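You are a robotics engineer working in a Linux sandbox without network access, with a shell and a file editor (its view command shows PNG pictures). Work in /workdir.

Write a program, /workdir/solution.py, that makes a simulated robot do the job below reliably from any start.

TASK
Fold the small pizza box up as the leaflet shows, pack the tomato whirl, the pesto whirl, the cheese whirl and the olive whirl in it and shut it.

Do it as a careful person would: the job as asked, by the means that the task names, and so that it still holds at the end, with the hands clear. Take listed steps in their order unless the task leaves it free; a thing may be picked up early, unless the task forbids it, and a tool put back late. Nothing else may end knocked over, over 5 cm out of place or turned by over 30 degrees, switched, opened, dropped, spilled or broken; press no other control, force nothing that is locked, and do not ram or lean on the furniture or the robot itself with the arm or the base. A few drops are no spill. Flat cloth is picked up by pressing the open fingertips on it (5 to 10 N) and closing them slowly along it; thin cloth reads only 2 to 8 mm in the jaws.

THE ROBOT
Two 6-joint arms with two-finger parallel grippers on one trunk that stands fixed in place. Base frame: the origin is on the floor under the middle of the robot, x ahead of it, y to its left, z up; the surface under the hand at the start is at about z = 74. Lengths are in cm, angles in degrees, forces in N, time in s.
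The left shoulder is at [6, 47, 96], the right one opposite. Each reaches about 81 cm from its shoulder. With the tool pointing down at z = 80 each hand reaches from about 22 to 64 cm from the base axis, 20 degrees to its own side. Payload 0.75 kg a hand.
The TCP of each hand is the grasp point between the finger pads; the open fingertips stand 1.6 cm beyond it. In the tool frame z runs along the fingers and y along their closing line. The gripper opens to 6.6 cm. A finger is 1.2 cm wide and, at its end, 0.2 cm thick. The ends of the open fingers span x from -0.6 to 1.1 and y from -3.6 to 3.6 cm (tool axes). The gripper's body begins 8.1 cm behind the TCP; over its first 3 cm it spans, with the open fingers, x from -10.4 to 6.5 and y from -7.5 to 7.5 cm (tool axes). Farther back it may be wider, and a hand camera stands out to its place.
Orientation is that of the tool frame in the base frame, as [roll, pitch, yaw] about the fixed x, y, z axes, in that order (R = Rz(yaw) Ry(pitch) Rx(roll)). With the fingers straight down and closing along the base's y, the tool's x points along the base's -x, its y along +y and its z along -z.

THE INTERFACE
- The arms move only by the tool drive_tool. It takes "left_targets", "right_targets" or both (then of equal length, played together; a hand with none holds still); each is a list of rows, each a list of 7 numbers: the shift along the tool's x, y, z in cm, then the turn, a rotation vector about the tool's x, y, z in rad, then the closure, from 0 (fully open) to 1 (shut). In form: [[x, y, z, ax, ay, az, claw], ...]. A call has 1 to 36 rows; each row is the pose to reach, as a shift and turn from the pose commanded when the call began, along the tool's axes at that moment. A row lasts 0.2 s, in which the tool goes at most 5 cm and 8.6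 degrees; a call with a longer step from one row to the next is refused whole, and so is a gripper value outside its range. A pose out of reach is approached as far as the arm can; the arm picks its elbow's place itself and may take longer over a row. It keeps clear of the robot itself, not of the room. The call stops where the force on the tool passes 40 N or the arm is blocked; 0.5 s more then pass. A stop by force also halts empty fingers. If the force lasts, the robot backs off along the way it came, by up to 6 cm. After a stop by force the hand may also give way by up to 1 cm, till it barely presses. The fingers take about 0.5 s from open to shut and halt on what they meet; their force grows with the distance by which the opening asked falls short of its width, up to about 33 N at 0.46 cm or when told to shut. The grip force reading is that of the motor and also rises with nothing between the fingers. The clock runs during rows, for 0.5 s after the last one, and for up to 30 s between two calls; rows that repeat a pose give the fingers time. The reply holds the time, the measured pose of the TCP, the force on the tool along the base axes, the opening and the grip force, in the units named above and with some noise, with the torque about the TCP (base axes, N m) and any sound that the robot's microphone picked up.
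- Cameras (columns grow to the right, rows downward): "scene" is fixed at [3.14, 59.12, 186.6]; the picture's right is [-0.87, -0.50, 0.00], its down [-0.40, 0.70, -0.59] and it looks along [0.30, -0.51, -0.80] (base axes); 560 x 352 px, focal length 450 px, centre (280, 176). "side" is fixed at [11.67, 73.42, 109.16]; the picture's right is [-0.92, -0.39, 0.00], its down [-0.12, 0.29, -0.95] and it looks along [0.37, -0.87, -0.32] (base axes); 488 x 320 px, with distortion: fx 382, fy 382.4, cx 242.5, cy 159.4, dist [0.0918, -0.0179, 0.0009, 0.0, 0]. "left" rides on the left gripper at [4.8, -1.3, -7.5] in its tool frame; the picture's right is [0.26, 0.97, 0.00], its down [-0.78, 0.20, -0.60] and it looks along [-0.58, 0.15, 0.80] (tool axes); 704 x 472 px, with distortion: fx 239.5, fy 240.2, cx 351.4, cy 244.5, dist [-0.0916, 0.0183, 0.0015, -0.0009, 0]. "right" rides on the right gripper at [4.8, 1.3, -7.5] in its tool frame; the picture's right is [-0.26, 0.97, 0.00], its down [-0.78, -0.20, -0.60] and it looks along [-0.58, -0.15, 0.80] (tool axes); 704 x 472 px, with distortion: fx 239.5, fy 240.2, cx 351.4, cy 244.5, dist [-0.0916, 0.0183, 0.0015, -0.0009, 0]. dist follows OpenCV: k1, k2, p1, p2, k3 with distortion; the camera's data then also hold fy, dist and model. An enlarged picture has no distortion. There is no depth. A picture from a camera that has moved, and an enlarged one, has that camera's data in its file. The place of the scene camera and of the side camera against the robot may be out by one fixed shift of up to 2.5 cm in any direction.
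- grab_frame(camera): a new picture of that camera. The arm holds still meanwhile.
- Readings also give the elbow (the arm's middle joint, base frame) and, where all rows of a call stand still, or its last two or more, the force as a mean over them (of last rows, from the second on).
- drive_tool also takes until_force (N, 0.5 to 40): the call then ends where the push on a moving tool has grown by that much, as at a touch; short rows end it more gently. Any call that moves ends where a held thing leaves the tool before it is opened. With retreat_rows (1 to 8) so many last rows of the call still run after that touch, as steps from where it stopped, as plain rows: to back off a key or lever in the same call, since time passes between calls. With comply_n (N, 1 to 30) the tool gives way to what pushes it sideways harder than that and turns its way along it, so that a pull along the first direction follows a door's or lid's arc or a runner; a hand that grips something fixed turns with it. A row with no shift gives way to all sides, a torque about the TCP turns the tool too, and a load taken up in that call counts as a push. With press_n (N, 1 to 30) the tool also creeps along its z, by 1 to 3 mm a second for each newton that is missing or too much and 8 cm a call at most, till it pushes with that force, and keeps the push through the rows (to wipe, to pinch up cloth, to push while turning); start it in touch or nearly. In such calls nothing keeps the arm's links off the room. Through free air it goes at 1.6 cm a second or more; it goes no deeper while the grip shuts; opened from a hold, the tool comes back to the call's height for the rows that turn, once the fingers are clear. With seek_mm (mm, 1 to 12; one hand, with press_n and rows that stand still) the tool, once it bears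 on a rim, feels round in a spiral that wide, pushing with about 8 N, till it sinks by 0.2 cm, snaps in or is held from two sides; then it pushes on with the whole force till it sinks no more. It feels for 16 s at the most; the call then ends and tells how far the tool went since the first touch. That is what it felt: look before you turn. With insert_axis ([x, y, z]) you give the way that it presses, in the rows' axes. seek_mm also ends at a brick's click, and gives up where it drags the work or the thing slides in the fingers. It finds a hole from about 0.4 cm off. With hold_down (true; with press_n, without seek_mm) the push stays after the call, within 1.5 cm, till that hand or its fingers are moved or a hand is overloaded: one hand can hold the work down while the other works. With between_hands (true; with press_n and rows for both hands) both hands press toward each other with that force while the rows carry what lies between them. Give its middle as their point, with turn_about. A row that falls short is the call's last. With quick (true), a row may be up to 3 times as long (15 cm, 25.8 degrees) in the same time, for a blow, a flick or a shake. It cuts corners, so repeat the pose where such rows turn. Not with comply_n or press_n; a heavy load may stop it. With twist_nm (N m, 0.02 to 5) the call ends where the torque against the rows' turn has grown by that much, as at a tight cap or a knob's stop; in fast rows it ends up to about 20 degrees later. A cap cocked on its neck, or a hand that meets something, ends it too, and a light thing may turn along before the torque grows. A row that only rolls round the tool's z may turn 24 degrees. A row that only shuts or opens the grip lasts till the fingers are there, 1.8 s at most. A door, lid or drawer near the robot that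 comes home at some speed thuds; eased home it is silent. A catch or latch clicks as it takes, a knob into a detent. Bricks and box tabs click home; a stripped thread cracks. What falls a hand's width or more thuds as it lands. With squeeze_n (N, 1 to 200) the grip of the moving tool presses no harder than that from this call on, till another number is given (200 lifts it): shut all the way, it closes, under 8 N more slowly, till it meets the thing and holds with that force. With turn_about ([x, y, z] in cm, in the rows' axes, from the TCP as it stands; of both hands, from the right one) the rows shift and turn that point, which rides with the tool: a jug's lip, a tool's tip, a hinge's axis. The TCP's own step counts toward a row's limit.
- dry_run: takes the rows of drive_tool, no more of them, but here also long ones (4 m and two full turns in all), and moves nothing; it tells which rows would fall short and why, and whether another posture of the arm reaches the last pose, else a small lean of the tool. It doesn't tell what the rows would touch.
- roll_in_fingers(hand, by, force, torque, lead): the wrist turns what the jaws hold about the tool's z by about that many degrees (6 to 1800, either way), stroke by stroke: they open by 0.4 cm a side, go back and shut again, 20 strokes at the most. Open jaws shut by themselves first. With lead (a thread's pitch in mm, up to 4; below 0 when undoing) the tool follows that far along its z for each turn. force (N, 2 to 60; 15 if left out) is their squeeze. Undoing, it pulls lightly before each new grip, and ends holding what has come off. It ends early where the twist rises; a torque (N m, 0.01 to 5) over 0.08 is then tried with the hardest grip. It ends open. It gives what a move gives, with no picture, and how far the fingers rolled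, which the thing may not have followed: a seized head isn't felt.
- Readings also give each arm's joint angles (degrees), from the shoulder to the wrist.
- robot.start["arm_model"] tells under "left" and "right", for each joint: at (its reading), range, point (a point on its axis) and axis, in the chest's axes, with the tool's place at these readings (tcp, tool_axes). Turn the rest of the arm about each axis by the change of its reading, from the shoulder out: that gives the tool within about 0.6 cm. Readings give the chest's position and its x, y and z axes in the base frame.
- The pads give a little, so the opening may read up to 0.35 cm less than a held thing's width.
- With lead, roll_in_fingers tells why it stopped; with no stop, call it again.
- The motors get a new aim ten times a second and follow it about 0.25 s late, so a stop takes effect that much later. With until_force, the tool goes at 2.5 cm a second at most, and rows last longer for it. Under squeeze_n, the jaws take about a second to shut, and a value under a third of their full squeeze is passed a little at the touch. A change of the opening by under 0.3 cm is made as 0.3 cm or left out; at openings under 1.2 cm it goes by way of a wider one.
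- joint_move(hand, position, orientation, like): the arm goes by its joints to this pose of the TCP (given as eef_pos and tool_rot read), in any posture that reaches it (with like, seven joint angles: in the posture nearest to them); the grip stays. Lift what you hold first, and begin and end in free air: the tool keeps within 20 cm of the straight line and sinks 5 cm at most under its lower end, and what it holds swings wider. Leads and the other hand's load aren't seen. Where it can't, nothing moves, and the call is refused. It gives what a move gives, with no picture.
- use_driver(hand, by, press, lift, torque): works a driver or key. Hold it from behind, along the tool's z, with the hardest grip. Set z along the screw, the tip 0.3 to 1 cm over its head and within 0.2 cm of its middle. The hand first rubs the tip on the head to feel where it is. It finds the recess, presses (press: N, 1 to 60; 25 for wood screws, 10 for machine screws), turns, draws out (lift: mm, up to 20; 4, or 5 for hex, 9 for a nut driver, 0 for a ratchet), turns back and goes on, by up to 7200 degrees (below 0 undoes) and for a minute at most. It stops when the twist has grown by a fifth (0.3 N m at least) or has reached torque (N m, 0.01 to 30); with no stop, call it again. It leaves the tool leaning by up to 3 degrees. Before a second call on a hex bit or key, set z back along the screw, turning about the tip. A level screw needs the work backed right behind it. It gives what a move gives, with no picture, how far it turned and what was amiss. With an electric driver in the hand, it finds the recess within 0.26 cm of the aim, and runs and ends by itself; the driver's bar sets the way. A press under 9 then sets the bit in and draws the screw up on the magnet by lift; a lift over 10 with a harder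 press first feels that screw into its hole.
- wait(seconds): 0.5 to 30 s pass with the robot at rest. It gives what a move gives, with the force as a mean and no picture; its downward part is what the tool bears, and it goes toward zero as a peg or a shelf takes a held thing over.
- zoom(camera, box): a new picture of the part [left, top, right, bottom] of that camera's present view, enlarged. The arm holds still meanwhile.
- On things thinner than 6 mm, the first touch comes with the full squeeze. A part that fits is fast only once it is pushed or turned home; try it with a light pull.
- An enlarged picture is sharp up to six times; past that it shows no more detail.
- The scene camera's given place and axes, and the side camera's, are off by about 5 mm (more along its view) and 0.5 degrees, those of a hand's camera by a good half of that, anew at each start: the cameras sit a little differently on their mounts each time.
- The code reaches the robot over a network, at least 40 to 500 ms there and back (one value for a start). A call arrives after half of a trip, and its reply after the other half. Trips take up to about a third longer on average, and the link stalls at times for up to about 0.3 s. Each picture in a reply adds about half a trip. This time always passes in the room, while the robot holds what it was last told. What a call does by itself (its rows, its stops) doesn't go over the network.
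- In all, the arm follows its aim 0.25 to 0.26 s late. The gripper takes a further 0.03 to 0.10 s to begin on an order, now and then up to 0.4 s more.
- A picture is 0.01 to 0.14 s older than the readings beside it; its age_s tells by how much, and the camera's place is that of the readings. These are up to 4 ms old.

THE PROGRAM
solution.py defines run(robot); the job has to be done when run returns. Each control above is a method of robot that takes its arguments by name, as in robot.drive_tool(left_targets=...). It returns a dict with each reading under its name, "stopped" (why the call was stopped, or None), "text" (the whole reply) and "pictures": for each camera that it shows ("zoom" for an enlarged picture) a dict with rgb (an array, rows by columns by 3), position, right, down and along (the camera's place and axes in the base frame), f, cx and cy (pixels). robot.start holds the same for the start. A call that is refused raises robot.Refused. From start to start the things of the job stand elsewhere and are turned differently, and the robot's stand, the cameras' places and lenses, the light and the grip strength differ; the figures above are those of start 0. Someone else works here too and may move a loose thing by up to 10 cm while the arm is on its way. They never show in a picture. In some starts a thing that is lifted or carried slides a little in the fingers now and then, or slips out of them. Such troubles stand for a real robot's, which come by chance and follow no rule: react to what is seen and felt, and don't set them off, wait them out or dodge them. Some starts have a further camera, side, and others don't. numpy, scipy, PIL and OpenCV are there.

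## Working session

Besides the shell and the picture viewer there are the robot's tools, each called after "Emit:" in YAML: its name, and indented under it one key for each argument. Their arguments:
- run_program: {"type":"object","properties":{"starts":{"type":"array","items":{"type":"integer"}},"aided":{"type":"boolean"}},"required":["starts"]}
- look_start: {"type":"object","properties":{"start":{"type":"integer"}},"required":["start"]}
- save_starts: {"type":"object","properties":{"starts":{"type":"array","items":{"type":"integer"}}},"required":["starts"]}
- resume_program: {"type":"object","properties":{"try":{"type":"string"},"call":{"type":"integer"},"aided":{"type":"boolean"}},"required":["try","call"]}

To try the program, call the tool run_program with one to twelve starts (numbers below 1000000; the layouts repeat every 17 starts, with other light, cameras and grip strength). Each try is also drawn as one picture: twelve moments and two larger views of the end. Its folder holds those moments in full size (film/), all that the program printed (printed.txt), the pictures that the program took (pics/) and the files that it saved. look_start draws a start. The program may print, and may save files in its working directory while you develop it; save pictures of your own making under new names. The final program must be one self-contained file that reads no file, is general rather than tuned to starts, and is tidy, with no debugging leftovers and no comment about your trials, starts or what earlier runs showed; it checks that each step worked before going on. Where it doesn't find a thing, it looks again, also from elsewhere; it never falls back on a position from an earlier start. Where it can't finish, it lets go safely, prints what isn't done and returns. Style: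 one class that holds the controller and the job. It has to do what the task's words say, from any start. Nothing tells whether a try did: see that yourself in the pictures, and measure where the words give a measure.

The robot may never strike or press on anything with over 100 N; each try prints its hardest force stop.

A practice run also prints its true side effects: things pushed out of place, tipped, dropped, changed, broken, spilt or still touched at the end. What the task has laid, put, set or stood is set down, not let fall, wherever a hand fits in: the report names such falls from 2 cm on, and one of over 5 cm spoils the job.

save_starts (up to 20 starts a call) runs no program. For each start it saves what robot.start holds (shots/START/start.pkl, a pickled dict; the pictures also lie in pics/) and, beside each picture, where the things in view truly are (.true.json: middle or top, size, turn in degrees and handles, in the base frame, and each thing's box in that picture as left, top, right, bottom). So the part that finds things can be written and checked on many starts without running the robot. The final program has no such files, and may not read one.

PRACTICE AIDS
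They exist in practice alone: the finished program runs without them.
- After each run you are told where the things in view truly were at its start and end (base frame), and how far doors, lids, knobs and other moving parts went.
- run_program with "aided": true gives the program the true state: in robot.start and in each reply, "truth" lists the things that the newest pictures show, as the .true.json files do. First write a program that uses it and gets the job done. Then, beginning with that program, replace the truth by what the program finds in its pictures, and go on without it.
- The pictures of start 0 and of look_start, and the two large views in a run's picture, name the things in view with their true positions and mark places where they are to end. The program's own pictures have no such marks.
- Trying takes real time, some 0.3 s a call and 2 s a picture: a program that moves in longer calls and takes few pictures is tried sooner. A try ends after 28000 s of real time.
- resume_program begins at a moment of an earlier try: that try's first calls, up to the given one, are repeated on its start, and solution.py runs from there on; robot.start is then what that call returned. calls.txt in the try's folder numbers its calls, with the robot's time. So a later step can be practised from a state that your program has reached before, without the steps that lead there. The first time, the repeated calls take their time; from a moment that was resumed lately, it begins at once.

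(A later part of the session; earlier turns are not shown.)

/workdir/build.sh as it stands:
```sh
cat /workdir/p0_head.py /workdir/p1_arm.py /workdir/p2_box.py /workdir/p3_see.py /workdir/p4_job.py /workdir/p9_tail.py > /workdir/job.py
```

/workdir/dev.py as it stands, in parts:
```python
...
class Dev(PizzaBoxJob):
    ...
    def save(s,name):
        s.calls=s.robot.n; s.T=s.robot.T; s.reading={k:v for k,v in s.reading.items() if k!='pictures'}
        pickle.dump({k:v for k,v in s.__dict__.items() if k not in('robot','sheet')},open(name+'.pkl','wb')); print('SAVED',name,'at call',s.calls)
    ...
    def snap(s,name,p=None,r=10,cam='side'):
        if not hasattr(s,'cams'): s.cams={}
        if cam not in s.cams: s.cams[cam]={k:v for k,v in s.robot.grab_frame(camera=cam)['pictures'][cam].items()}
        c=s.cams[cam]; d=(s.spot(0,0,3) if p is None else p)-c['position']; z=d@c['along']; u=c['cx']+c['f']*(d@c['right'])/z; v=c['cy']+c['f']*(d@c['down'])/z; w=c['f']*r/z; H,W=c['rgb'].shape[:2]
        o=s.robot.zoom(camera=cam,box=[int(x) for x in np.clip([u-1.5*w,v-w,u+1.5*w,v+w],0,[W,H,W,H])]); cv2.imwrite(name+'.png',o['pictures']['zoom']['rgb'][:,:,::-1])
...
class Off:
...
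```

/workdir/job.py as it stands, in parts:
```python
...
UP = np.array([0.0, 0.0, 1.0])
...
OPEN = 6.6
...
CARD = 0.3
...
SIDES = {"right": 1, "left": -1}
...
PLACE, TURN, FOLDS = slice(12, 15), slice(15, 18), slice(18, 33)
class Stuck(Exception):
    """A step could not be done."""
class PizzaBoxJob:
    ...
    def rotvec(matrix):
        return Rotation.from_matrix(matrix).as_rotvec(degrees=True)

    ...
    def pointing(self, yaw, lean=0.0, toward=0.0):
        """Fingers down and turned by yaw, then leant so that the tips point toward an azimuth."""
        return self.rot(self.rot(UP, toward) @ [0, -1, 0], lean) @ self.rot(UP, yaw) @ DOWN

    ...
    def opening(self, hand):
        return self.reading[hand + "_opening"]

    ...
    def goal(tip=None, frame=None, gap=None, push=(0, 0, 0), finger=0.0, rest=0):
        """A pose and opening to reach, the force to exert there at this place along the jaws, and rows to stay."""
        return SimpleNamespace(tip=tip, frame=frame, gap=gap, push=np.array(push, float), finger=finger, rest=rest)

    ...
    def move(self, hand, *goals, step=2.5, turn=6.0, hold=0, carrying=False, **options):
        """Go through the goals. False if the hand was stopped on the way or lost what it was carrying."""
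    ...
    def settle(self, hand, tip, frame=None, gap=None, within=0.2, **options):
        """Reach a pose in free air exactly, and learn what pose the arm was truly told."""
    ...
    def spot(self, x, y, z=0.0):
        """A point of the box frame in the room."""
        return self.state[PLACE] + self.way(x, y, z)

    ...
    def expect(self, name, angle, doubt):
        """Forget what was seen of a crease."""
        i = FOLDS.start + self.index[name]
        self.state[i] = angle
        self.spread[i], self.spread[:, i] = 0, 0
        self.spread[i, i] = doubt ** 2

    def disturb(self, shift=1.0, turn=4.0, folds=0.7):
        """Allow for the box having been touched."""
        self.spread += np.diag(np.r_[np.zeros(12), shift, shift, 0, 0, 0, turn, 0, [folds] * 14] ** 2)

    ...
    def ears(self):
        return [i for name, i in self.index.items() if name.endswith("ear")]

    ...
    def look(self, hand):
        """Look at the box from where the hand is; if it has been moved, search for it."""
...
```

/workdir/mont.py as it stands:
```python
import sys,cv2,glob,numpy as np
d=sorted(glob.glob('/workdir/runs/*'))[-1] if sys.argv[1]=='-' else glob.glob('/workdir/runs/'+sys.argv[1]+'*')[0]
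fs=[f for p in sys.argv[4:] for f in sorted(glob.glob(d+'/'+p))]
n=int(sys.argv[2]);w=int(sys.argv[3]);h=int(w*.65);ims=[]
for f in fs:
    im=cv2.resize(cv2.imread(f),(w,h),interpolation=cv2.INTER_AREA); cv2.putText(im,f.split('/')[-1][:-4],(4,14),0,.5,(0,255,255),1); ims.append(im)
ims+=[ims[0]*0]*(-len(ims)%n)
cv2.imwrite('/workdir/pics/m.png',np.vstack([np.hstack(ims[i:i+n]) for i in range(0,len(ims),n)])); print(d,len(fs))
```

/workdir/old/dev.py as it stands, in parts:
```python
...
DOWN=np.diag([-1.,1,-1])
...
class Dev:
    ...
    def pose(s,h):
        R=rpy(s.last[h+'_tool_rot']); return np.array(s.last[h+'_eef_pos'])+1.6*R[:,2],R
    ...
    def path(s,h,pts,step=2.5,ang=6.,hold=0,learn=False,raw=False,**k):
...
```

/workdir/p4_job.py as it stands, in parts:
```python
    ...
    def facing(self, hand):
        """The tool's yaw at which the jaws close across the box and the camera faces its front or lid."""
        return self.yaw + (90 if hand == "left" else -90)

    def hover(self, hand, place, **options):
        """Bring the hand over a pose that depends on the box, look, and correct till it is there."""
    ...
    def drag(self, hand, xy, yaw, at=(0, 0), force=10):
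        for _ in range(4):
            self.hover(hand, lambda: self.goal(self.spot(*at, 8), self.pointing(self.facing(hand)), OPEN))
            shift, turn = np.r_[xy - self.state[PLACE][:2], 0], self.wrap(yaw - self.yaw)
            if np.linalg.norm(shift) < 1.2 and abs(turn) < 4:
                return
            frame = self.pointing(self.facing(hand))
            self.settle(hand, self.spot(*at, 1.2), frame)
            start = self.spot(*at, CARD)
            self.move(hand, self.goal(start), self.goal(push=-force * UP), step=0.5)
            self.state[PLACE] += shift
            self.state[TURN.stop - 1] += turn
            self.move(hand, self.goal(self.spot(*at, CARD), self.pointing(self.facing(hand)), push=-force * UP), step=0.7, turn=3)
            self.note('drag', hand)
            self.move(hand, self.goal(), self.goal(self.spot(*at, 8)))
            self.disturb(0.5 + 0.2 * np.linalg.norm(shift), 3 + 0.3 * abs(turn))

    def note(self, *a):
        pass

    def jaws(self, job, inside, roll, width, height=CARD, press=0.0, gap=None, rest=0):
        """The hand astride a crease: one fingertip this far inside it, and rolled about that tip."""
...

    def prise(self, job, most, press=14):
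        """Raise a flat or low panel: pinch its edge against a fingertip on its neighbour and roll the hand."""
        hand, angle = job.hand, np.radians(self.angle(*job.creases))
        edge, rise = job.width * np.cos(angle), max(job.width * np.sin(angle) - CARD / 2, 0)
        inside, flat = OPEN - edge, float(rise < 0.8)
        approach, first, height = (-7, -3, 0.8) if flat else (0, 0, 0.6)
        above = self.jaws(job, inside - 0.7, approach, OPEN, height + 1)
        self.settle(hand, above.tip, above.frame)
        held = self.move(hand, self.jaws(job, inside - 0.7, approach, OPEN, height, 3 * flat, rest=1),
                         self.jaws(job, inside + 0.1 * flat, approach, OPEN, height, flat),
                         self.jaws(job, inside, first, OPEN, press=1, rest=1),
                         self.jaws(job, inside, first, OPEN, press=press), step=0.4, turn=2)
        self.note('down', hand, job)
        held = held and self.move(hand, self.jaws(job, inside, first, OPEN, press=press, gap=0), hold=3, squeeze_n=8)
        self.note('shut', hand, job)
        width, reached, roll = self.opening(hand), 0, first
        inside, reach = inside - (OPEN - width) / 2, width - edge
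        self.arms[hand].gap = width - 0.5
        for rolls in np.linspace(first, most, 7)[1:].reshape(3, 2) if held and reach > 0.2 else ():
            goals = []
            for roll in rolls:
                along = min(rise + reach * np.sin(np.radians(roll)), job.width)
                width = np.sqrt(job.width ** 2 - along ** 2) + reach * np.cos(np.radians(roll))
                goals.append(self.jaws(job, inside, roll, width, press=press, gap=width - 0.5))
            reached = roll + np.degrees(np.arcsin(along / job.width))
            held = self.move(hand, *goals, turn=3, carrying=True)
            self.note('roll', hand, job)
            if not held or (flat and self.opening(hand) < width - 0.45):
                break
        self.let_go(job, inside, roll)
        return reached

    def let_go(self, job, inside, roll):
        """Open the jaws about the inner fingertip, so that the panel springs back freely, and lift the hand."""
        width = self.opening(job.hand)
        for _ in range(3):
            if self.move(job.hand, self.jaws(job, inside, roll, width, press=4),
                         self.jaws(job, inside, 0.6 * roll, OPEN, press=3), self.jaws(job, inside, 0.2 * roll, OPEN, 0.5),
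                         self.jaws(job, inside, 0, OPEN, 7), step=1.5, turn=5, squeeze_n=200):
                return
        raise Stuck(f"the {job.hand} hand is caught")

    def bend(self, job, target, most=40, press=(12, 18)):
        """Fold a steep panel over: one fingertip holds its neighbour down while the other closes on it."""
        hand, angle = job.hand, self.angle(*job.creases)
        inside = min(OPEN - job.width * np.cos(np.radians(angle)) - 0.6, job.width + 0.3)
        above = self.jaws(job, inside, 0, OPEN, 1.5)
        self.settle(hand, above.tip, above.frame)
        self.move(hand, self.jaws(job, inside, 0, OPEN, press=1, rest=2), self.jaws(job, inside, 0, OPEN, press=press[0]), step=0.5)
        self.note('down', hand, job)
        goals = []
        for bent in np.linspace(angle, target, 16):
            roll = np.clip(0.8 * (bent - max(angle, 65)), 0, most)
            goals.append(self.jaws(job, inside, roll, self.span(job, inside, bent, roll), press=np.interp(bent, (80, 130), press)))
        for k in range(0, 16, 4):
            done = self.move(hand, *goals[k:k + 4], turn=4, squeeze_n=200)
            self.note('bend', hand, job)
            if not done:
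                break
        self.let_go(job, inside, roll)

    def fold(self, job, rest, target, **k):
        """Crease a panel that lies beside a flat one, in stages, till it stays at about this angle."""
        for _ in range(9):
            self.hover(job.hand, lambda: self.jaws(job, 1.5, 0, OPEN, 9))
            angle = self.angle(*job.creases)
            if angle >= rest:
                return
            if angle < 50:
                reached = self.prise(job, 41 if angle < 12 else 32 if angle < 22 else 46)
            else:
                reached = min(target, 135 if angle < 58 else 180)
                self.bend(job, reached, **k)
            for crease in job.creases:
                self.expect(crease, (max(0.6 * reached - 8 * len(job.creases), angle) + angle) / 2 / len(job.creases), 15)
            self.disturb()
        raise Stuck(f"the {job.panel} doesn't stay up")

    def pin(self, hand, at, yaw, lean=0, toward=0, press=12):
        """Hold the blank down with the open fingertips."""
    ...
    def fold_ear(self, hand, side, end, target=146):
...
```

```bash
cd /workdir && ./lg 1 150 | grep -v ' down \| shut \| ear l' | cut -c1-150
```

```text
/workdir/runs/038_start7/
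 21 look l ok 60/97 s0 box 39.1,15.5,181 err(-0.3,-0.3,-1) 
   25 drag l at [-0.    0.57  0.38] err [-0.    0.57  0.08] w 6.6/6.6 gf 0 F [  5 -10   4] | 39.1,17.4,182  
 28 look l ok 65/106 s1 box 39.0,17.3,181 err(-0.2,-0.3,-1) 
 30 look l ok 55/88 s0 box 38.9,17.3,181 err(-0.3,-0.3,-1) 
   34 roll l at [-10.01  -2.05   0.99] err [-0.14 -0.05  0.06] w 6.1/5.8 gf 8 F [13 -7  9] | 39.2,17.6,182  ls=17
   35 roll l at [-9.59 -2.1   1.7 ] err [-0.04 -0.1   0.04] w 5.61/5.6 gf 0 F [11 -8  9] | 39.2,17.6,182  ls=8
 38 look l ok 56/89 s0 box 38.8,17.3,181 err(-0.3,-0.2,-1) ls=8/8~4
   42 roll l at [-9.95 -1.92  1.05] err [-0.13  0.08  0.12] w 6.09/5.7 gf 8 F [12 -7  8] | 39.2,17.5,182  ls=26
   43 roll l at [-9.6  -1.9   1.75] err [-0.1  0.1  0.1] w 5.81/5.6 gf 4 F [10 -8  7] | 39.1,17.5,182  ls=44
   44 roll l at [-9.03 -1.98  2.24] err [-0.06  0.02  0.02] w 5.31/5.3 gf 4 F [ 8 -3 15] | 38.8,17.5,183  ls=55
 47 look l ok 52/86 s1 box 38.0,17.2,182 err(-0.3,-0.2,-1) ls=25/26
   52 roll l at [-9.26 -2.01  1.17] err [ 0.04 -0.01  0.09] w 5.57/5.4 gf 5 F [11 -8 10] | 38.2,17.4,183  ls=47
   53 roll l at [-8.86 -1.95  1.74] err [0.   0.05 0.04] w 5.06/5.0 gf 2 F [ 7 -9  9] | 38.2,17.4,183  ls=67
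   !! 54 ['stopped in row 7 (left hand): the held thing left the tool; the commanded pose is now the measured one']
   54 roll l at [-8.29 -1.98  2.19] err [0. 0. 0.] w 4.56/4.6 gf 2 F [-2  2  1] | 38.2,17.4,183  ls=84
 57 look l ok 38/90 s3 box 36.5,16.9,184 err(-0.3,-0.3,-0) ls=39/42
 59 look l ok 41/96 s0 box 36.5,17.0,184 err(-0.3,-0.2,-0) 
   63 roll l at [-8.03 -2.    0.96] err [ 0.57  0.   -0.  ] w 4.62/4.5 gf 3 F [ 4 -6 14] | 37.0,17.1,184  ls=76
   64 roll l at [-7.81 -1.98  1.5 ] err [0.33 0.02 0.03] w 4.12/4.1 gf 2 F [ 5 -7  9] | 37.0,17.1,184  ls=92
   65 roll l at [-7.35 -1.98  1.64] err [ 0.22  0.02 -0.12] w 3.31/3.5 gf 0 F [ 5 -6 18] | 37.0,17.1,184  ls=111
 68 look l ok 36/91 s1 box 36.4,17.0,184 err(-0.4,-0.2,-0) ls=55/59
   71 bend l at [-7.65 -1.96  0.65] err [0.03 0.04 0.12] w 5.35/5.3 gf 0 F [ 13 -10   6] | 36.9,17.2,184  ls=68
   72 bend l at [-7.14 -2.01  1.33] err [ 0.08 -0.01  0.16] w 4.63/4.7 gf 0 F [ 11 -10   5] | 36.8,17.2,184  ls=91
   73 bend l at [-6.49 -1.91  1.7 ] err [0.05 0.09 0.21] w 3.72/3.8 gf 0 F [ 2 -3 22] | 36.8,17.2,184  ls=113
   74 bend l at [-5.98 -2.    1.24] err [-0.07 -0.    0.22] w 2.15/2.2 gf 0 F [ 5 -3 24] | 36.8,17.2,184  lbe=-4 ls=136 lfe=-4
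 77 look l ok 39/88 s0 box 36.3,17.1,184 err(-0.3,-0.1,-0) ls=71/73
   80 bend l at [-6.6  -2.14  1.01] err [ 0.05 -0.14  0.08] w 5.83/5.7 gf 0 F [ 7 -6 10] | 36.7,17.2,184  ls=83
   81 bend l at [-5.86 -2.08  1.6 ] err [ 0.13 -0.08  0.1 ] w 4.73/4.9 gf 0 F [ 4 -6 12] | 36.7,17.2,184  ls=107
   82 bend l at [-5.16 -1.96  1.62] err [0.03 0.04 0.19] w 3.35/3.5 gf 0 F [ 0 -1 29] | 36.7,17.2,184  ls=130
   83 bend l at [-5.05 -1.96  1.41] err [-0.3   0.04  0.36] w 2.45/2.4 gf 8 F [ 8 -5 24] | 36.7,17.2,184  lbe=-15 ls=142 lfe=-15
 86 look l ok 42/89 s0 box 36.2,16.9,184 err(-0.2,-0.2,-1) ls=77/79 lfe=-0/-5 lbe=-0/-4
 88 look l ok 42/95 s1 box 36.1,16.9,185 err(-0.3,-0.2,-0) lfe=-0/-5 lbe=-0/-4
   91 drag l at [0.67 0.57 0.36] err [0.67 0.57 0.06] w 6.39/6.6 gf 0 F [-17   6  19] | 38.7,17.4,182  lbe=-4 ls=79 lfe=-5
 94 look l ok 47/102 s1 box 38.6,17.4,182 err(-0.3,-0.1,0) lfe=-0/-5
 96 look l ok 76/134 s0 box 38.6,17.3,182 err(-0.3,-0.2,0) 
   100 roll l at [10.34 -2.14  1.  ] err [ 0.47 -0.14  0.04] w 6.05/6.1 gf 0 F [-15  12  25] | 38.9,17.5,182  lbe=-4 ls=79 lfe=-5
 103 look l ok 78/136 s0 box 38.9,17.2,182 err(-0.3,-0.2,-0) rs=-0/0~5
   107 roll l at [10.31 -1.95  1.05] err [0.45 0.05 0.09] w 6.04/6.0 gf 0 F [-15  11  24] | 39.2,17.5,182  lbe=-4 ls=79 lfe=-4
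 110 look l ok 79/137 s0 box 39.4,17.1,181 err(-0.3,-0.3,-1) rs=0/0~5
   115 roll l at [10.16 -1.95  0.99] err [0.29 0.05 0.05] w 5.84/5.8 gf 0 F [-14  10  23] | 39.7,17.4,182  lbe=-4 ls=79 lfe=-4
 118 look l ok 79/137 s0 box 40.0,17.1,181 err(-0.3,-0.2,0) rs=0/0~5
   122 roll l at [10.23 -1.99  1.06] err [0.36 0.01 0.11] w 5.99/6.0 gf 0 F [-14  12  24] | 40.4,17.3,181  lbe=-4 ls=79 lfe=-4
 125 look l ok 78/136 s0 box 40.4,16.9,181 err(-0.4,-0.3,0) rs=0/0~5
   129 roll l at [10.14 -1.96  1.01] err [0.25 0.04 0.13] w 5.74/5.3 gf 6 F [-13  10  23] | 40.8,17.2,181  rs=17 lbe=-4 ls=79 lfe=-4
   130 roll l at [ 9.84 -1.98  1.69] err [0.23 0.02 0.12] w 5.6/5.2 gf 8 F [-15   9  23] | 40.8,17.2,181  rs=34 lbe=-4 ls=79 lfe=-4
   131 roll l at [ 9.38 -1.98  2.26] err [0.22 0.02 0.11] w 5.35/5.1 gf 7 F [-17   9  24] | 40.8,17.2,181  rs=50 lbe=-4 ls=79 lfe=-4
 134 look l ok 79/137 s1 box 41.3,16.8,181 err(-0.4,-0.3,-0) rs=21/22
   138 roll l at [ 9.21 -2.    0.94] err [-0.31 -0.    0.07] w 6.06/5.7 gf 8 F [-6  7 21] | 41.8,17.0,181  rs=36 lbe=-4 ls=78 lfe=-4
   139 roll l at [ 8.98 -2.    1.5 ] err [-0.29 -0.    0.11] w 5.76/5.5 gf 5 F [-7  6 18] | 41.8,17.0,181  rs=51 lbe=-4 ls=78 lfe=-4
   140 roll l at [ 8.64 -1.98  1.88] err [-0.28  0.02  0.06] w 5.43/5.2 gf 2 F [-10   8  21] | 41.8,17.0,181  rs=65 lbe=-4 ls=78 lfe=-4
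 143 look l ok 75/147 s1 box 41.8,16.6,181 err(-0.4,-0.3,-0) rs=31/31
   147 roll l at [ 8.74 -2.01  1.18] err [-0.25 -0.01  0.1 ] w 5.71/5.4 gf 6 F [-8  8 20] | 42.3,16.9,181  rs=54 lbe=-4 ls=78 lfe=-4
   148 roll l at [ 8.16 -2.07  1.7 ] err [-0.28 -0.07  0.02] w 4.98/4.9 gf 2 F [-8  6 19] | 42.3,16.9,181  rs=76 lbe=-4 ls=78 lfe=-4
   149 roll l at [ 7.43 -2.06  2.  ] err [-0.33 -0.06  0.  ] w 4.12/4.2 gf 0 F [-11   5  20] | 42.2,16.9,181  rs=99 lbe=-4 ls=78 lfe=-4
 152 look l ok 68/137 s5 box 43.8,16.2,178 err(-0.4,-0.4,0) rs=48/49
 154 look l ok 69/141 s0 box 43.8,16.2,178 err(-0.4,-0.4,0) 
   159 roll l at [ 7.47 -2.1   0.94] err [-0.51 -0.1   0.04] w 4.1/4.0 gf 2 F [-6  6 16] | 43.5,16.8,178  rs=90 lbe=-4 ls=78 lfe=-4
   160 roll l at [ 6.92 -2.13  1.24] err [-0.53 -0.13 -0.03] w 3.24/3.3 gf 0 F [-8  7 16] | 43.5,16.8,178  rs=112 lbe=-4 ls=78 lfe=-4
   161 roll l at [ 6.51 -2.13  1.31] err [-0.32 -0.13 -0.05] w 2.3/2.4 gf 0 F [-11   8  18] | 43.5,16.8,178  rs=132 lbe=-4 ls=78 lfe=-4
 164 look l ok 71/139 s1 box 43.4,16.3,178 err(-0.4,-0.3,0) rs=68/69
   167 bend l at [ 6.92 -1.95  1.08] err [0.03 0.05 0.13] w 5.79/5.7 gf 0 F [-10   7  16] | 43.8,16.6,178  rs=78 lbe=-4 ls=78 lfe=-4
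   168 bend l at [ 6.15 -1.93  1.67] err [-0.05  0.07  0.14] w 4.88/4.9 gf 0 F [-13   8  21] | 43.7,16.6,178  rs=102 lbe=-4 ls=78 lfe=-4
   169 bend l at [ 5.46 -1.97  1.53] err [0.06 0.03 0.14] w 3.17/3.4 gf 0 F [-15   7  23] | 43.7,16.6,178  rs=126 lbe=-4 ls=78 lfe=-4
   !! 170 ['stopped in row 5 (left hand): the force on the tool passed its limit at 40 N (the readings are from after the ']
   170 bend l at [ 5.36 -1.97  1.28] err [0. 0. 0.] w 2.3/2.2 gf 2 F [13 -7  4] | 43.7,16.6,178  rbe=-10 rs=138 rfe=-10 lbe=-4 ls=78 lfe=-4
   !! 171 ['stopped in row 1 (left hand): the held thing left the tool; the commanded pose is now the measured one']
Traceback (most recent call last):
  File "/workdir/dev.py", line 59, in run
    try: f(robot)
  File "solution.py", line 10, in run
    d.fold(job,75,149)
  File "/workdir/job.py", line 762, in fold
    raise Stuck(f"the {job.panel} doesn't stay up")
job.Stuck: the right side doesn't stay up
```

```bash
cd /workdir && python3 - <<'E'
s=open('/workdir/p4_job.py').read()
a=s.index("    def prise("); b=s.index("    def bend(")
s=s[:a]+'''    def prise(self, job, most, press=14):
        """Raise a flat or low panel: pinch its edge against a fingertip on its neighbour and roll the hand."""
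        hand, angle = job.hand, np.radians(self.angle(*job.creases))
        edge, rise = job.width * np.cos(angle), max(job.width * np.sin(angle) - CARD / 2, 0)
        inside, flat = OPEN - edge, rise < 0.8
        if flat:
            above = self.jaws(job, inside - 0.6, -7, OPEN, 1.8)
            inside, roll = inside + 0.6, 3
            landing = [self.jaws(job, inside - 1.2, -7, OPEN, 0.8, 3, rest=1), self.jaws(job, inside, -7, OPEN, 0.8, 2, rest=1),
                       self.jaws(job, inside, -4.5, OPEN, 0.5, press)]
            pinch = [self.jaws(job, inside, tilt, OPEN, max(CARD, -0.115 * tilt), press, gap)
                     for tilt, gap in zip(np.linspace(-4.5, roll, 12), np.linspace(OPEN, OPEN - 1.3, 12))]
        else:
            above, roll = self.jaws(job, inside - 0.5, 0, OPEN, 1.6), 0
            landing = [self.jaws(job, inside - 0.5, 0, OPEN, 0.6), self.jaws(job, inside, 0, OPEN, 0.6),
                       self.jaws(job, inside, 0, OPEN, press=1, rest=1), self.jaws(job, inside, 0, OPEN, press=press)]
            pinch = [self.jaws(job, inside, 0, OPEN, press=press, gap=OPEN - 2, rest=3)]
        self.settle(hand, above.tip, above.frame)
        held = self.move(hand, *landing, step=0.4, turn=2)
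        self.note('down', hand, job)
        held = held and self.move(hand, *pinch, hold=2, squeeze_n=8)
        self.note('shut', hand, job)
        width, reached = self.opening(hand), 0
        inside, reach = inside - (OPEN - width) / 2, width - edge
        held = held and (width > OPEN - 1.2 or not flat)
        self.arms[hand].gap = width - 0.5
        for rolls in np.linspace(roll, most, 7)[1:].reshape(3, 2) if held else ():
            goals = []
            for roll in rolls:
                along = min(rise + reach * np.sin(np.radians(roll)), job.width)
                width = np.sqrt(job.width ** 2 - along ** 2) + reach * np.cos(np.radians(roll))
                goals.append(self.jaws(job, inside, roll, width, press=press, gap=width - 0.5))
            reached = roll + np.degrees(np.arcsin(along / job.width))
            held = self.move(hand, *goals, turn=3, carrying=True)
            self.note('roll', hand, job)
            if not held or (flat and self.opening(hand) < width - 0.45):
                break
        self.let_go(job, inside, roll)
        return reached

    def let_go(self, job, inside, roll):
        """Open the jaws about the inner fingertip, so that the panel springs back freely, and lift the hand."""
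        self.arms[job.hand].gap = self.opening(job.hand)
        for press in (10, 2, 0):
            if self.move(job.hand, self.jaws(job, inside, 0.6 * roll, OPEN, press=press),
                         self.jaws(job, inside, 0.3 * roll, OPEN, press=0.4 * press), self.jaws(job, inside, 0.1 * roll, OPEN, 0.8),
                         self.jaws(job, inside, 0, OPEN, 7), step=1.5, turn=4, squeeze_n=200):
                return
        raise Stuck(f"the {job.hand} hand is caught")

'''+s[b:]
s=s.replace('''        for _ in range(9):
            self.hover(job.hand, lambda: self.jaws(job, 1.5, 0, OPEN, 9))
            angle = self.angle(*job.creases)
            if angle >= rest:
                return
''','''        for _ in range(12):
            self.hover(job.hand, lambda: self.jaws(job, 1.5, 0, OPEN, 9))
            angle = self.angle(*job.creases)
            if angle >= rest:
                return
            if job.home and np.linalg.norm(self.state[PLACE][:2] - job.home) > 3:
                self.drag("left", job.home, 180)
                continue
''')
s=s.replace("shift) < 1.2 and abs(turn) < 4","shift) < 1.8 and abs(turn) < 6")
open('/workdir/p4_job.py','w').write(s)
E
sh build.sh
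cat > solution.py <<'E'
import sys
sys.path.insert(0,'/workdir')
from dev import *
@guard
def run(robot):
    d=Dev(robot,'036_start7/drag.pkl')
    for side,k in list(SIDES.items()):
        job=SimpleNamespace(hand='left',panel=side+' side',creases=[side+' side'],at=(8.15*k,-2),outer=-k,width=5.1,home=(40,17))
        d.fold(job,75,147)
    d.drag('left',(39,16),180)
    d.save('sides')
    d.pin('right',(0,22),180)
    d.save('pin')
    for side in SIDES:
        d.fold_ear('left',side,-1,152)
    d.hover('left',lambda:d.goal(d.spot(0,-10,12),d.pointing(d.facing('left')),OPEN))
    d.save('ears'); d.snap('ears',r=14)
E
```

```text
(no output)
```

Emit:
resume_program:
  try: "036_start7"
  call: 19
  aided: true

```text
start 7: the program ran to its end; ended at 434 s after 185 calls; force stops 0; side effects: wj box lid is still touched; picture: runs/039_start7/film.png
truly, at the start (base frame, cm): small pizza box middle [41.1, 7.8, 74.1], turned -177.0 degrees; tomato whirl middle [35.7, -35.6, 75.5], turned -81.0 degrees; small pizza box inside top [41.1, 7.7, 74.3], turned -177.0 degrees; pesto whirl middle [37.1, -44.1, 75.5], turned -11.0 degrees; cheese whirl middle [44.2, -34.2, 75.5], turned 59.0 degrees; olive whirl middle [45.6, -42.7, 75.5], turned 129.0 degrees; small pizza box right back ear middle [31.0, -3.9, 74.1], turned to 0.0 degrees (shut 90.0, open 0.0); small pizza box right side middle [30.4, 7.3, 74.1], turned to -0.0 degrees (shut 90.0, open 0.0); small pizza box back wall middle [41.7, -3.4, 74.1], turned to -0.0 degrees (shut 90.0, open 0.0); small pizza box right lid wing middle [32.6, -14.9, 74.1], turned to 0.0 degrees (shut 90.0, open 0.0); small pizza box lid middle [42.2, -14.1, 74.1], turned to 0.0 degrees (shut 90.0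, open 0.0); small pizza box right front ear middle [29.8, 18.5, 74.1], turned to -0.0 degrees (shut 90.0, open 0.0); small pizza box left back ear middle [52.4, -2.8, 74.1], turned to 0.0 degrees (shut 90.0, open 0.0); small pizza box front wall middle [40.5, 19.0, 74.1], turned to -0.0 degrees (shut 90.0, open 0.0); small pizza box left side middle [51.8, 8.4, 74.1], turned to -0.0 degrees (shut 90.0, open 0.0); small baking tray middle [40.7, -39.2, 74.5], turned -81.0 degrees
truly, at the end (base frame, cm): small pizza box middle [38.7, 15.8, 74.2], turned -174.0 degrees; tomato whirl middle [35.7, -35.6, 75.5], turned -81.0 degrees; small pizza box inside top [38.7, 15.6, 74.3], turned -174.0 degrees; pesto whirl middle [37.1, -44.1, 75.5], turned -11.0 degrees; cheese whirl middle [44.2, -34.2, 75.5], turned 59.0 degrees; olive whirl middle [45.6, -42.7, 75.5], turned 129.0 degrees; small pizza box lid middle [41.1, -6.0, 74.1], turned to 0.0 degrees (shut 90.0, open 0.0); small pizza box right lid wing middle [31.5, -7.4, 74.2], turned to 0.3 degrees (shut 90.0, open 0.0); small pizza box left lid wing middle [50.8, -5.3, 74.2], turned to 0.2 degrees (shut 90.0, open 0.0); small pizza box lid flap middle [42.2, -16.2, 74.1], turned to 0.1 degrees (shut 90.0, open 0.0); small pizza box back wall middle [39.9, 4.6, 74.1], turned to -0.0 degrees (shut 90.0, open 0.0); small pizza box left front ear middle [43.9, 25.4, 77.5], turned to 77.7 degrees (shut 90.0, open 0.0); small pizza box right front ear middle [31.5, 24.0, 77.4], turned to 77.0 degrees (shut 90.0, open 0.0); small pizza box front wall middle [37.4, 26.9, 74.2], turned to 0.1 degrees (shut 90.0, open 0.0); small pizza box right back ear middle [31.1, 3.7, 76.6], turned to 0.5 degrees (shut 90.0, open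 0.0); small pizza box wall top middle [37.1, 29.8, 74.2], turned to -0.1 degrees (shut 90.0, open 0.0)
truly, parts that move: small pizza box right back ear turns from 90 (shut) to 0 (open) degrees: 0 at the start, -12.8 to 0.6 on the way, 0.5 at the end; small pizza box right side turns from 90 (shut) to 0 (open) degrees: -0 at the start, -0 to 140.9 on the way, 72.4 at the end; small pizza box back wall turns from 90 (shut) to 0 (open) degrees: -0 at the start, -0 to 0.6 on the way, -0 at the end; small pizza box right lid wing turns from 90 (shut) to 0 (open) degrees: 0 at the start, 0 to 0.3 on the way, 0.3 at the end; small pizza box lid turns from 90 (shut) to 0 (open) degrees: 0 at the start, 0 to 0 on the way, 0 at the end; small pizza box right front ear turns from 90 (shut) to 0 (open) degrees: -0 at the start, -12.8 to 146.7 on the way, 77 at the end; small pizza box left back ear turns from 90 (shut) to 0 (open) degrees: 0 at the start, -9.2 to 0.5 on the way, -1.1 at the end; small pizza box front wall turns from 90 (shut) to 0 (open) degrees: -0 at the start, -0 to 0.4 on the way, 0.1 at the end
```

```bash
cd /workdir && ./lg 1 190 | grep -v ' down \| roll \| bend ' | sed 's/ err \[[^]]*\]//; s/ at \[[^]]*\]//' | cut -c1-130
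```

```text
/workdir/runs/039_start7/
 21 look l ok 81/136 s0 box 39.0,15.5,182 err(-0.4,-0.3,-0) 
   25 shut l w 6.09/5.3 gf 7 F [-12   8  26] | 39.7,15.8,183  rs=6
 29 look l ok 82/134 s0 box 39.6,15.6,182 err(-0.4,-0.3,-1) rs=2/3~5
   32 shut l w 6.21/5.3 gf 8 F [-13   8  24] | 40.1,15.9,183  rs=10
 38 look l ok 80/134 s1 box 40.1,15.5,182 err(-0.4,-0.3,-1) rs=25/25
   41 shut l w 6.38/4.6 gf 7 F [ 1 -1 22] | 40.6,15.8,183  rs=25
   !! 44 ['stopped in row 7 (left hand): the held thing left the tool; the commanded pose is now the measured one']
 47 look l ok 70/143 s0 box 40.2,15.4,182 err(-0.5,-0.4,-1) rs=39/39
   52 shut l w 4.9/4.6 gf 6 F [ 6 -3 18] | 40.5,15.8,183  rs=57
 58 look l ok 72/141 s1 box 39.8,15.5,183 err(-0.5,-0.3,-0) rs=55/56
 67 look l ok 74/138 s0 box 40.1,15.4,183 err(-0.4,-0.4,-0) rs=69/70
 76 look l ok 72/139 s0 box 40.4,15.4,182 err(-0.4,-0.4,-1) rs=76/78
 78 look l ok 51/92 s0 box 40.5,15.3,182 err(-0.3,-0.5,-1) 
   82 shut l w 6.53/5.3 gf 7 F [14 -7  9] | 40.6,15.7,183  rs=77 ls=8
 88 look l ok 48/87 s1 box 39.9,15.3,183 err(-0.3,-0.4,0) ls=14/15~4
   93 shut l w 6.49/4.6 gf 7 F [ 1  0 18] | 40.2,15.7,183  rs=77 ls=15
 99 look l ok 46/101 s0 box 39.7,15.3,183 err(-0.2,-0.4,-1) ls=25/26
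   103 shut l w 6.32/4.6 gf 6 F [ 1  0 22] | 39.9,15.7,184  rs=77 ls=26
 109 look l ok 36/96 s0 box 39.7,15.4,184 err(-0.1,-0.4,-0) ls=41/42
   113 shut l w 5.31/4.6 gf 6 F [ 0 -2 26] | 39.8,15.8,184  rs=77 ls=54
 119 look l ok 32/93 s1 box 39.7,15.4,184 err(0.1,-0.3,-1) ls=55/55
 129 look l ok 35/90 s0 box 39.4,15.4,184 err(0.1,-0.4,-1) ls=66/67
   !! 135 ['stopped in row 5 (left hand): the held thing left the tool; the commanded pose is now the measured one']
 139 look l ok 37/90 s0 box 39.1,15.4,185 err(0.0,-0.4,-0) ls=75/76
   !! 145 ['stopped in row 5 (left hand): the held thing left the tool; the commanded pose is now the measured one']
 149 look l ok 29/93 s1 box 38.6,15.2,186 err(0.7,-0.3,-1) ls=84/79
 151 look l ok 34/98 s12 box 38.1,15.2,186 err(0.2,-0.3,-1) 
   154 drag l w 6.39/6.6 gf 0 F [-6 -3 19] | 38.0,15.5,187  rs=76 ls=79
 157 look l ok 43/113 s4 box 38.5,15.3,186 err(0.1,-0.3,-1) 
   161 drag l w 6.5/6.6 gf 0 F [-1 -6 14] | 38.4,15.6,187  rs=76 ls=79
 164 look l ok 43/115 s3 box 38.6,15.4,186 err(0.1,-0.3,-1) 
   169 drag l w 6.54/6.6 gf 0 F [  8 -13   2] | 38.6,15.8,186  rs=76 ls=79
 172 look l ok 44/111 s3 box 38.8,15.4,186 err(0.1,-0.4,-0) 
SAVED sides at call 172
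 174 look r ok 25/49 s3 box 38.7,15.4,186 err(-0.0,-0.4,-0) 
   176 pin r w 6.58/6.6 gf 0 F [ 1  2 21] | 38.7,15.8,186  rs=76 ls=79
SAVED pin at call 176
 178 look l ok 59/140 s3 box 38.6,15.2,186 err(-0.1,-0.6,0) 
   182 fork l w 0.6/0.6 gf 0 F [-3  1  5] | 38.7,15.8,186  rs=76
   183 ear l w 0.62/0.6 gf 0 F [-8  9  3] | 38.7,15.8,186  rs=77 rfe=17
   184 ear l w 0.62/0.6 gf 1 F [-9  9  3] | 38.7,15.8,186  rs=78 rfe=44
   185 ear l w 0.62/0.6 gf 1 F [-8  9  2] | 38.7,15.8,186  rs=77 rfe=71
   186 ear l w 0.62/0.6 gf 0 F [-7 10  3] | 38.7,15.8,186  rs=76 rfe=98
   187 ear l w 0.61/0.6 gf 0 F [-7 10  4] | 38.7,15.8,186  rs=76 rfe=123
   188 ear l w 0.61/0.6 gf 0 F [-5 11  3] | 38.7,15.8,186  rs=74 rfe=147
 191 look l ok 57/131 s5 box 38.6,15.4,186 err(-0.1,-0.4,0) rfe=77
   193 fork l w 0.54/0.6 gf 0 F [-2  2  4] | 38.7,15.8,186  ls=78
   194 ear l w 0.56/0.6 gf 1 F [10 -4 -7] | 38.7,15.8,186  ls=78 lfe=13
   195 ear l w 0.56/0.6 gf 0 F [10 -3 -6] | 38.7,15.8,186 1 ls=79 lfe=40
   196 ear l w 0.56/0.6 gf 1 F [-7  4 -5] | 38.7,15.8,186  ls=78 lfe=68
   197 ear l w 0.55/0.6 gf 0 F [-14   8   2] | 38.7,15.8,186  ls=76 lfe=94
   198 ear l w 0.55/0.6 gf 0 F [-14   9   3] | 38.7,15.8,186  rfe=77 ls=76 lfe=123
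   199 ear l w 0.55/0.6 gf 0 F [-15   9   2] | 38.7,15.8,186  ls=73 lfe=148
 202 look l ok 60/142 s2 box 38.6,15.3,186 err(-0.1,-0.5,0) lfe=78/78
SAVED ears at call 202
```

```bash
cd /workdir
cat >> p4_job.py <<'E'
    def lift(self, hand, height=10):
        tip, frame = self.pose(hand)
        self.move(hand, self.goal(), self.goal(tip + height * UP))

    def outer_tip(self, job, inside, height, roll, width=OPEN, press=0.0, rest=0):
        """The hand astride a crease, placed by its outer fingertip."""
        goal = self.jaws(job, inside + width * np.cos(np.radians(roll)), roll, width,
                         height - width * np.sin(np.radians(roll)), press, rest=rest)
        goal.finger = job.outer * width / 2
        return goal

    def raise_front(self, job):
        """Take the strip's edge up on the outer finger's pad."""
        hand, length = job.hand, 10.85
        self.hover(hand, lambda: self.outer_tip(job, -length - 0.8, 8, -6))
        above = self.outer_tip(job, -length - 0.8, 1.2, -6)
        self.settle(hand, above.tip, above.frame)
        self.move(hand, self.outer_tip(job, -length - 0.8, 0, -6, press=3, rest=1),
                  self.outer_tip(job, -length + 0.8, 0, -6, press=2, rest=2), step=0.4)
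        self.note('edge', hand)
        for angles in ((2, 5, 10), (17, 25), (35, 45), (55, 65), (75, 85)):
            goals = []
            for angle in angles:
                radius = np.interp(angle, (0, 25, 60, 90), (length - 0.8, length - 0.9, 9.2, 8.3))
                goals.append(self.outer_tip(job, -radius * np.cos(np.radians(angle)), radius * np.sin(np.radians(angle)), -6))
            self.move(hand, *goals, step=0.6)
            self.note('up', hand)
        self.move(hand, self.outer_tip(job, -9.5, 8, -6), self.outer_tip(job, -9.5, 14, -6))
        for name, angle in (("front", 35), ("top", 10), ("inner", 10)):
            self.expect(name, angle, 15)
        self.disturb()
E
sh build.sh
cat > solution.py <<'E'
import sys
sys.path.insert(0,'/workdir')
from dev import *
@guard
def run(robot):
    d=Dev(robot,'039_start7/ears.pkl')
    d.lift('right')
    d.settle('left',d.spot(0,-16,12),d.pointing(d.yaw+180))
    d.pin('right',(0,4.5),90,30,-90)
    d.save('pin2'); d.snap('a',r=14)
    job=SimpleNamespace(hand='left',panel='front',at=(0,-8.65),outer=1)
    print(d.rotvec(d.jaws(job,0,0,OPEN).frame@DOWN.T))
    d.raise_front(job)
    d.look('left')
    d.save('raised'); d.snap('b',r=14)
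E
python3 - <<'E'
import sys
sys.path.insert(0,'/workdir')
from dev import *
d=Dev(Off(7),'039_start7/ears.pkl')
for o in (1,-1):
    job=SimpleNamespace(hand='left',panel='front',at=(0,-8.65),outer=o)
    g=d.jaws(job,0,0,OPEN); print(o,d.rotvec(g.frame@DOWN.T), g.frame[:,1]*o)
E
```

```text
1 [0.   0.   6.08] [-0.11  0.99  0.  ]
-1 [  -0.     -0.   -173.92] [-0.11  0.99 -0.  ]
```

Emit:
resume_program:
  try: "039_start7"
  call: 202
  aided: true

```text
start 7: the program ran to its end; ended at 468 s after 21 calls; force stops 0; side effects: wj box is still touched; picture: runs/040_start7/film.png
truly, at the start (base frame, cm): small pizza box middle [41.1, 7.8, 74.1], turned -177.0 degrees; tomato whirl middle [35.7, -35.6, 75.5], turned -81.0 degrees; small pizza box inside top [41.1, 7.7, 74.3], turned -177.0 degrees; pesto whirl middle [37.1, -44.1, 75.5], turned -11.0 degrees; cheese whirl middle [44.2, -34.2, 75.5], turned 59.0 degrees; olive whirl middle [45.6, -42.7, 75.5], turned 129.0 degrees; small pizza box right back ear middle [31.0, -3.9, 74.1], turned to 0.0 degrees (shut 90.0, open 0.0); small pizza box right side middle [30.4, 7.3, 74.1], turned to -0.0 degrees (shut 90.0, open 0.0); small pizza box back wall middle [41.7, -3.4, 74.1], turned to -0.0 degrees (shut 90.0, open 0.0); small pizza box right lid wing middle [32.6, -14.9, 74.1], turned to 0.0 degrees (shut 90.0, open 0.0); small pizza box lid middle [42.2, -14.1, 74.1], turned to 0.0 degrees (shut 90.0, open 0.0); small pizza box right front ear middle [29.8, 18.5, 74.1], turned to -0.0 degrees (shut 90.0, open 0.0); small pizza box left back ear middle [52.4, -2.8, 74.1], turned to 0.0 degrees (shut 90.0, open 0.0); small pizza box front wall middle [40.5, 19.0, 74.1],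 turned to -0.0 degrees (shut 90.0, open 0.0); small pizza box left side middle [51.8, 8.4, 74.1], turned to -0.0 degrees (shut 90.0, open 0.0); small baking tray middle [40.7, -39.2, 74.5], turned -81.0 degrees
truly, at the end (base frame, cm): small pizza box middle [38.6, 15.6, 74.1], turned -174.0 degrees; tomato whirl middle [35.7, -35.6, 75.5], turned -81.0 degrees; small pizza box inside top [38.6, 15.5, 74.3], turned -174.0 degrees; pesto whirl middle [37.1, -44.1, 75.5], turned -11.0 degrees; cheese whirl middle [44.2, -34.2, 75.5], turned 59.0 degrees; olive whirl middle [45.6, -42.7, 75.5], turned 129.0 degrees; small pizza box back wall middle [39.9, 4.5, 74.1], turned to 0.1 degrees (shut 90.0, open 0.0); small pizza box right side middle [29.7, 14.6, 76.6], turned to 72.4 degrees (shut 90.0, open 0.0); small pizza box right back ear middle [31.0, 3.5, 76.6], turned to 0.5 degrees (shut 90.0, open 0.0); small pizza box left side middle [47.5, 16.6, 76.6], turned to 72.2 degrees (shut 90.0, open 0.0); small pizza box left back ear middle [48.8, 5.5, 76.6], turned to -1.1 degrees (shut 90.0, open 0.0); small pizza box left front ear middle [43.8, 25.2, 77.5], turned to 77.7 degrees (shut 90.0, open 0.0); small pizza box right front ear middle [31.5, 23.9, 77.4], turned to 77.0 degrees (shut 90.0, open 0.0); small pizza box inner wall middle [36.8, 32.5, 74.3], turned to -1.6 degrees (shut 90.0, open 0.0); small pizza box wall top middle [37.1, 29.7, 74.2], turned to 4.3 degrees (shut 90.0, open 0.0); small pizza box front wall middle [37.4, 26.8, 74.2], turned to -0.0 degrees (shut 90.0, open 0.0)
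truly, parts that move: small pizza box right back ear turns from 90 (shut) to 0 (open) degrees: 0 at the start, -12.8 to 0.6 on the way, 0.5 at the end; small pizza box right side turns from 90 (shut) to 0 (open) degrees: -0 at the start, -0 to 140.9 on the way, 72.4 at the end; small pizza box back wall turns from 90 (shut) to 0 (open) degrees: -0 at the start, -0 to 0.6 on the way, 0.1 at the end; small pizza box right lid wing turns from 90 (shut) to 0 (open) degrees: 0 at the start, 0 to 0.3 on the way, 0.3 at the end; small pizza box lid turns from 90 (shut) to 0 (open) degrees: 0 at the start, 0 to 0 on the way, 0 at the end; small pizza box right front ear turns from 90 (shut) to 0 (open) degrees: -0 at the start, -12.8 to 146.7 on the way, 77 at the end; small pizza box left back ear turns from 90 (shut) to 0 (open) degrees: 0 at the start, -9.2 to 0.5 on the way, -1.1 at the end; small pizza box front wall turns from 90 (shut) to 0 (open) degrees: -0 at the start, -0 to 10.9 on the way, -0 at the end
```

```bash
cd /workdir && ./lg 1 190; python3 mont.py - 2 640 'a.png' 'b.png'
```

```text
/workdir/runs/040_start7/
 206 look r ok 51/149 s4 box 38.8,15.6,186 err(0.1,-0.2,0) 
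   209 pin r at [0.05 4.44 0.44] err [ 0.04 -0.06  0.14] w 6.54/6.6 gf 0 F [-6 -8 18] | 38.6,15.7,186  rs=72 rfe=77 ls=72 lfe=78
SAVED pin2 at call 209
[0.   0.   6.08]
 213 look l ok 33/69 s2 box 38.9,15.5,186 err(0.3,-0.2,0) 
   215 edge l at [  0.08 -16.28   0.19] err [ 0.07 -0.86 -0.16] w 6.6/6.6 gf 1 F [-13  16  16] | 38.6,15.7,186  rs=72 rfe=77 ls=72 lfe=78
   216 up l at [  0.09 -15.91   1.76] err [ 0.09 -0.68 -0.32] w 6.6/6.6 gf 0 F [-2  9 -8] | 38.6,15.7,186  rs=72 rfe=77 fr=4 ls=72 to=4 lfe=78 in=4
   217 up l at [  0.02 -14.99   4.35] err [ 0.02 -0.61 -0.2 ] w 6.6/6.6 gf 0 F [-4  9 -7] | 38.6,15.6,186  rs=72 rfe=77 fr=11 ls=72 to=13 lfe=78 in=12
   218 up l at [ -0.01 -12.16   7.05] err [-0.01 -0.05 -0.03] w 6.59/6.6 gf 0 F [-2  2 -9] | 38.6,15.6,186  rs=72 rfe=77 ls=72 to=4 lfe=78 in=-2
   219 up l at [ 0.05 -9.17  8.47] err [ 0.05  0.02 -0.08] w 6.59/6.6 gf 0 F [-11   7   0] | 38.6,15.6,186  rs=72 rfe=77 ls=72 to=4 lfe=78 in=-2
   220 up l at [ 0.15 -6.13  8.62] err [ 0.15 -0.02 -0.14] w 6.59/6.6 gf 0 F [-10   8   1] | 38.6,15.6,186  rs=72 rfe=77 ls=72 to=4 lfe=78 in=-2
 222 look l ok 43/101 s7 box 39.0,15.4,186 err(0.4,-0.2,0) fr=-2/-0 to=2/4~11 in=6/-2~11
SAVED raised at call 222
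/workdir/runs/040_start7 2
```

View /workdir/pics/m.png

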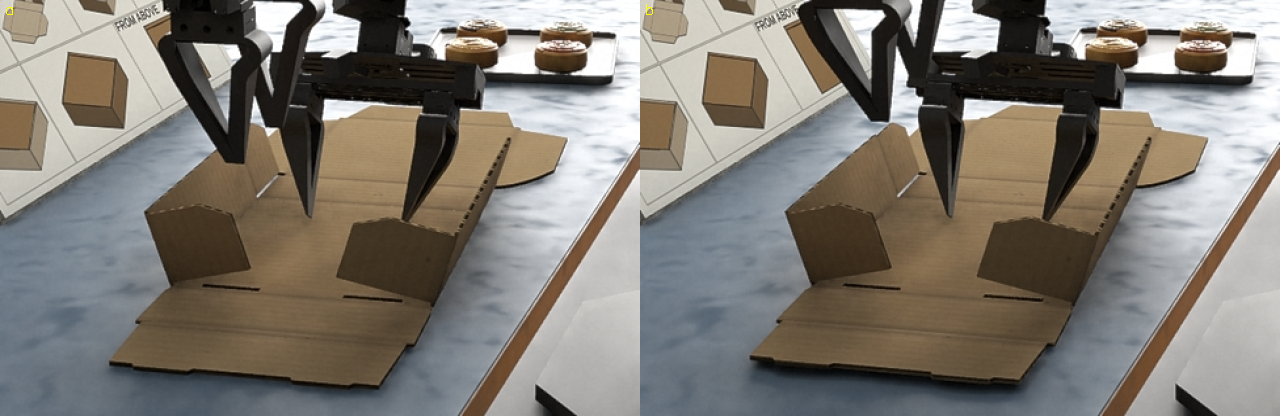

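```bash
cd /workdir && python3 - <<'E'
s=open('/workdir/p4_job.py').read()
s=s.replace("for angles in ((2, 5, 10), (17, 25), (35, 45), (55, 65), (75, 85)):","for angles in ((2, 5, 10), (17,), (21,), (25,), (28,), (31,), (35,), (45,), (55, 65), (75, 85)):")
s=s.replace("            self.note('up', hand)\n","            self.note('up', hand)\n            if 20<angle<32: self.snap(f'u{angle}',self.spot(0,-16,3),6)\n")
open('/workdir/p4_job.py','w').write(s)
E
sh build.sh
cat > solution.py <<'E'
import sys
sys.path.insert(0,'/workdir')
from dev import *
@guard
def run(robot):
    d=Dev(robot,'040_start7/pin2.pkl')
    job=SimpleNamespace(hand='left',panel='front',at=(0,-8.65),outer=1)
    d.raise_front(job)
    d.look('left')
    d.save('raised'); d.snap('b',r=14)
E
```

```text
(no output)
```

Emit:
resume_program:
  try: "040_start7"
  call: 209
  aided: true

```text
start 7: the program ran to its end; ended at 474 s after 22 calls; force stops 0; side effects: wj box is still touched; picture: runs/041_start7/film.png
truly, at the start (base frame, cm): small pizza box middle [41.1, 7.8, 74.1], turned -177.0 degrees; tomato whirl middle [35.7, -35.6, 75.5], turned -81.0 degrees; small pizza box inside top [41.1, 7.7, 74.3], turned -177.0 degrees; pesto whirl middle [37.1, -44.1, 75.5], turned -11.0 degrees; cheese whirl middle [44.2, -34.2, 75.5], turned 59.0 degrees; olive whirl middle [45.6, -42.7, 75.5], turned 129.0 degrees; small pizza box right back ear middle [31.0, -3.9, 74.1], turned to 0.0 degrees (shut 90.0, open 0.0); small pizza box right side middle [30.4, 7.3, 74.1], turned to -0.0 degrees (shut 90.0, open 0.0); small pizza box back wall middle [41.7, -3.4, 74.1], turned to -0.0 degrees (shut 90.0, open 0.0); small pizza box right lid wing middle [32.6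, -14.9, 74.1], turned to 0.0 degrees (shut 90.0, open 0.0); small pizza box lid middle [42.2, -14.1, 74.1], turned to 0.0 degrees (shut 90.0, open 0.0); small pizza box right front ear middle [29.8, 18.5, 74.1], turned to -0.0 degrees (shut 90.0, open 0.0); small pizza box left back ear middle [52.4, -2.8, 74.1], turned to 0.0 degrees (shut 90.0, open 0.0); small pizza box front wall middle [40.5, 19.0, 74.1], turned to -0.0 degrees (shut 90.0, open 0.0); small pizza box left side middle [51.8, 8.4, 74.1], turned to -0.0 degrees (shut 90.0, open 0.0); small baking tray middle [40.7, -39.2, 74.5], turned -81.0 degrees
truly, at the end (base frame, cm): small pizza box middle [38.6, 15.6, 74.1], turned -174.0 degrees; tomato whirl middle [35.7, -35.6, 75.5], turned -81.0 degrees; small pizza box inside top [38.7, 15.4, 74.3], turned -174.0 degrees; pesto whirl middle [37.1, -44.1, 75.5], turned -11.0 degrees; cheese whirl middle [44.2, -34.2, 75.5], turned 59.0 degrees; olive whirl middle [45.6, -42.7, 75.5], turned 129.0 degrees; small pizza box back wall middle [39.9, 4.4, 74.1], turned to 0.2 degrees (shut 90.0, open 0.0); small pizza box right side middle [29.8, 14.6, 76.6], turned to 72.4 degrees (shut 90.0, open 0.0); small pizza box right back ear middle [31.0, 3.5, 76.6], turned to 0.5 degrees (shut 90.0, open 0.0); small pizza box left side middle [47.5, 16.6, 76.6], turned to 72.2 degrees (shut 90.0, open 0.0); small pizza box left back ear middle [48.8, 5.5, 76.6], turned to -1.1 degrees (shut 90.0, open 0.0); small pizza box left front ear middle [43.8, 25.2, 77.5], turned to 77.7 degrees (shut 90.0, open 0.0); small pizza box right front ear middle [31.5, 23.9, 77.4], turned to 77.0 degrees (shut 90.0, open 0.0); small pizza box wall top middle [37.1, 29.6,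 74.2], turned to -0.8 degrees (shut 90.0, open 0.0); small pizza box inner wall middle [36.8, 32.5, 74.2], turned to -0.7 degrees (shut 90.0, open 0.0); small pizza box front wall middle [37.4, 26.8, 74.2], turned to 1.0 degrees (shut 90.0, open 0.0)
truly, parts that move: small pizza box right back ear turns from 90 (shut) to 0 (open) degrees: 0 at the start, 0 to 0.5 on the way, 0.5 at the end; small pizza box right side turns from 90 (shut) to 0 (open) degrees: -0 at the start, -0 to 72.4 on the way, 72.4 at the end; small pizza box back wall turns from 90 (shut) to 0 (open) degrees: -0 at the start, -0 to 0.2 on the way, 0.2 at the end; small pizza box right lid wing turns from 90 (shut) to 0 (open) degrees: 0 at the start, 0 to 0.3 on the way, 0.3 at the end; small pizza box lid turns from 90 (shut) to 0 (open) degrees: 0 at the start, 0 to 0 on the way, 0 at the end; small pizza box right front ear turns from 90 (shut) to 0 (open) degrees: -0 at the start, -0 to 77 on the way, 77 at the end; small pizza box left back ear turns from 90 (shut) to 0 (open) degrees: 0 at the start, -1.1 to 0 on the way, -1.1 at the end; small pizza box front wall turns from 90 (shut) to 0 (open) degrees: -0 at the start, -0 to 12 on the way, 1 at the end
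```

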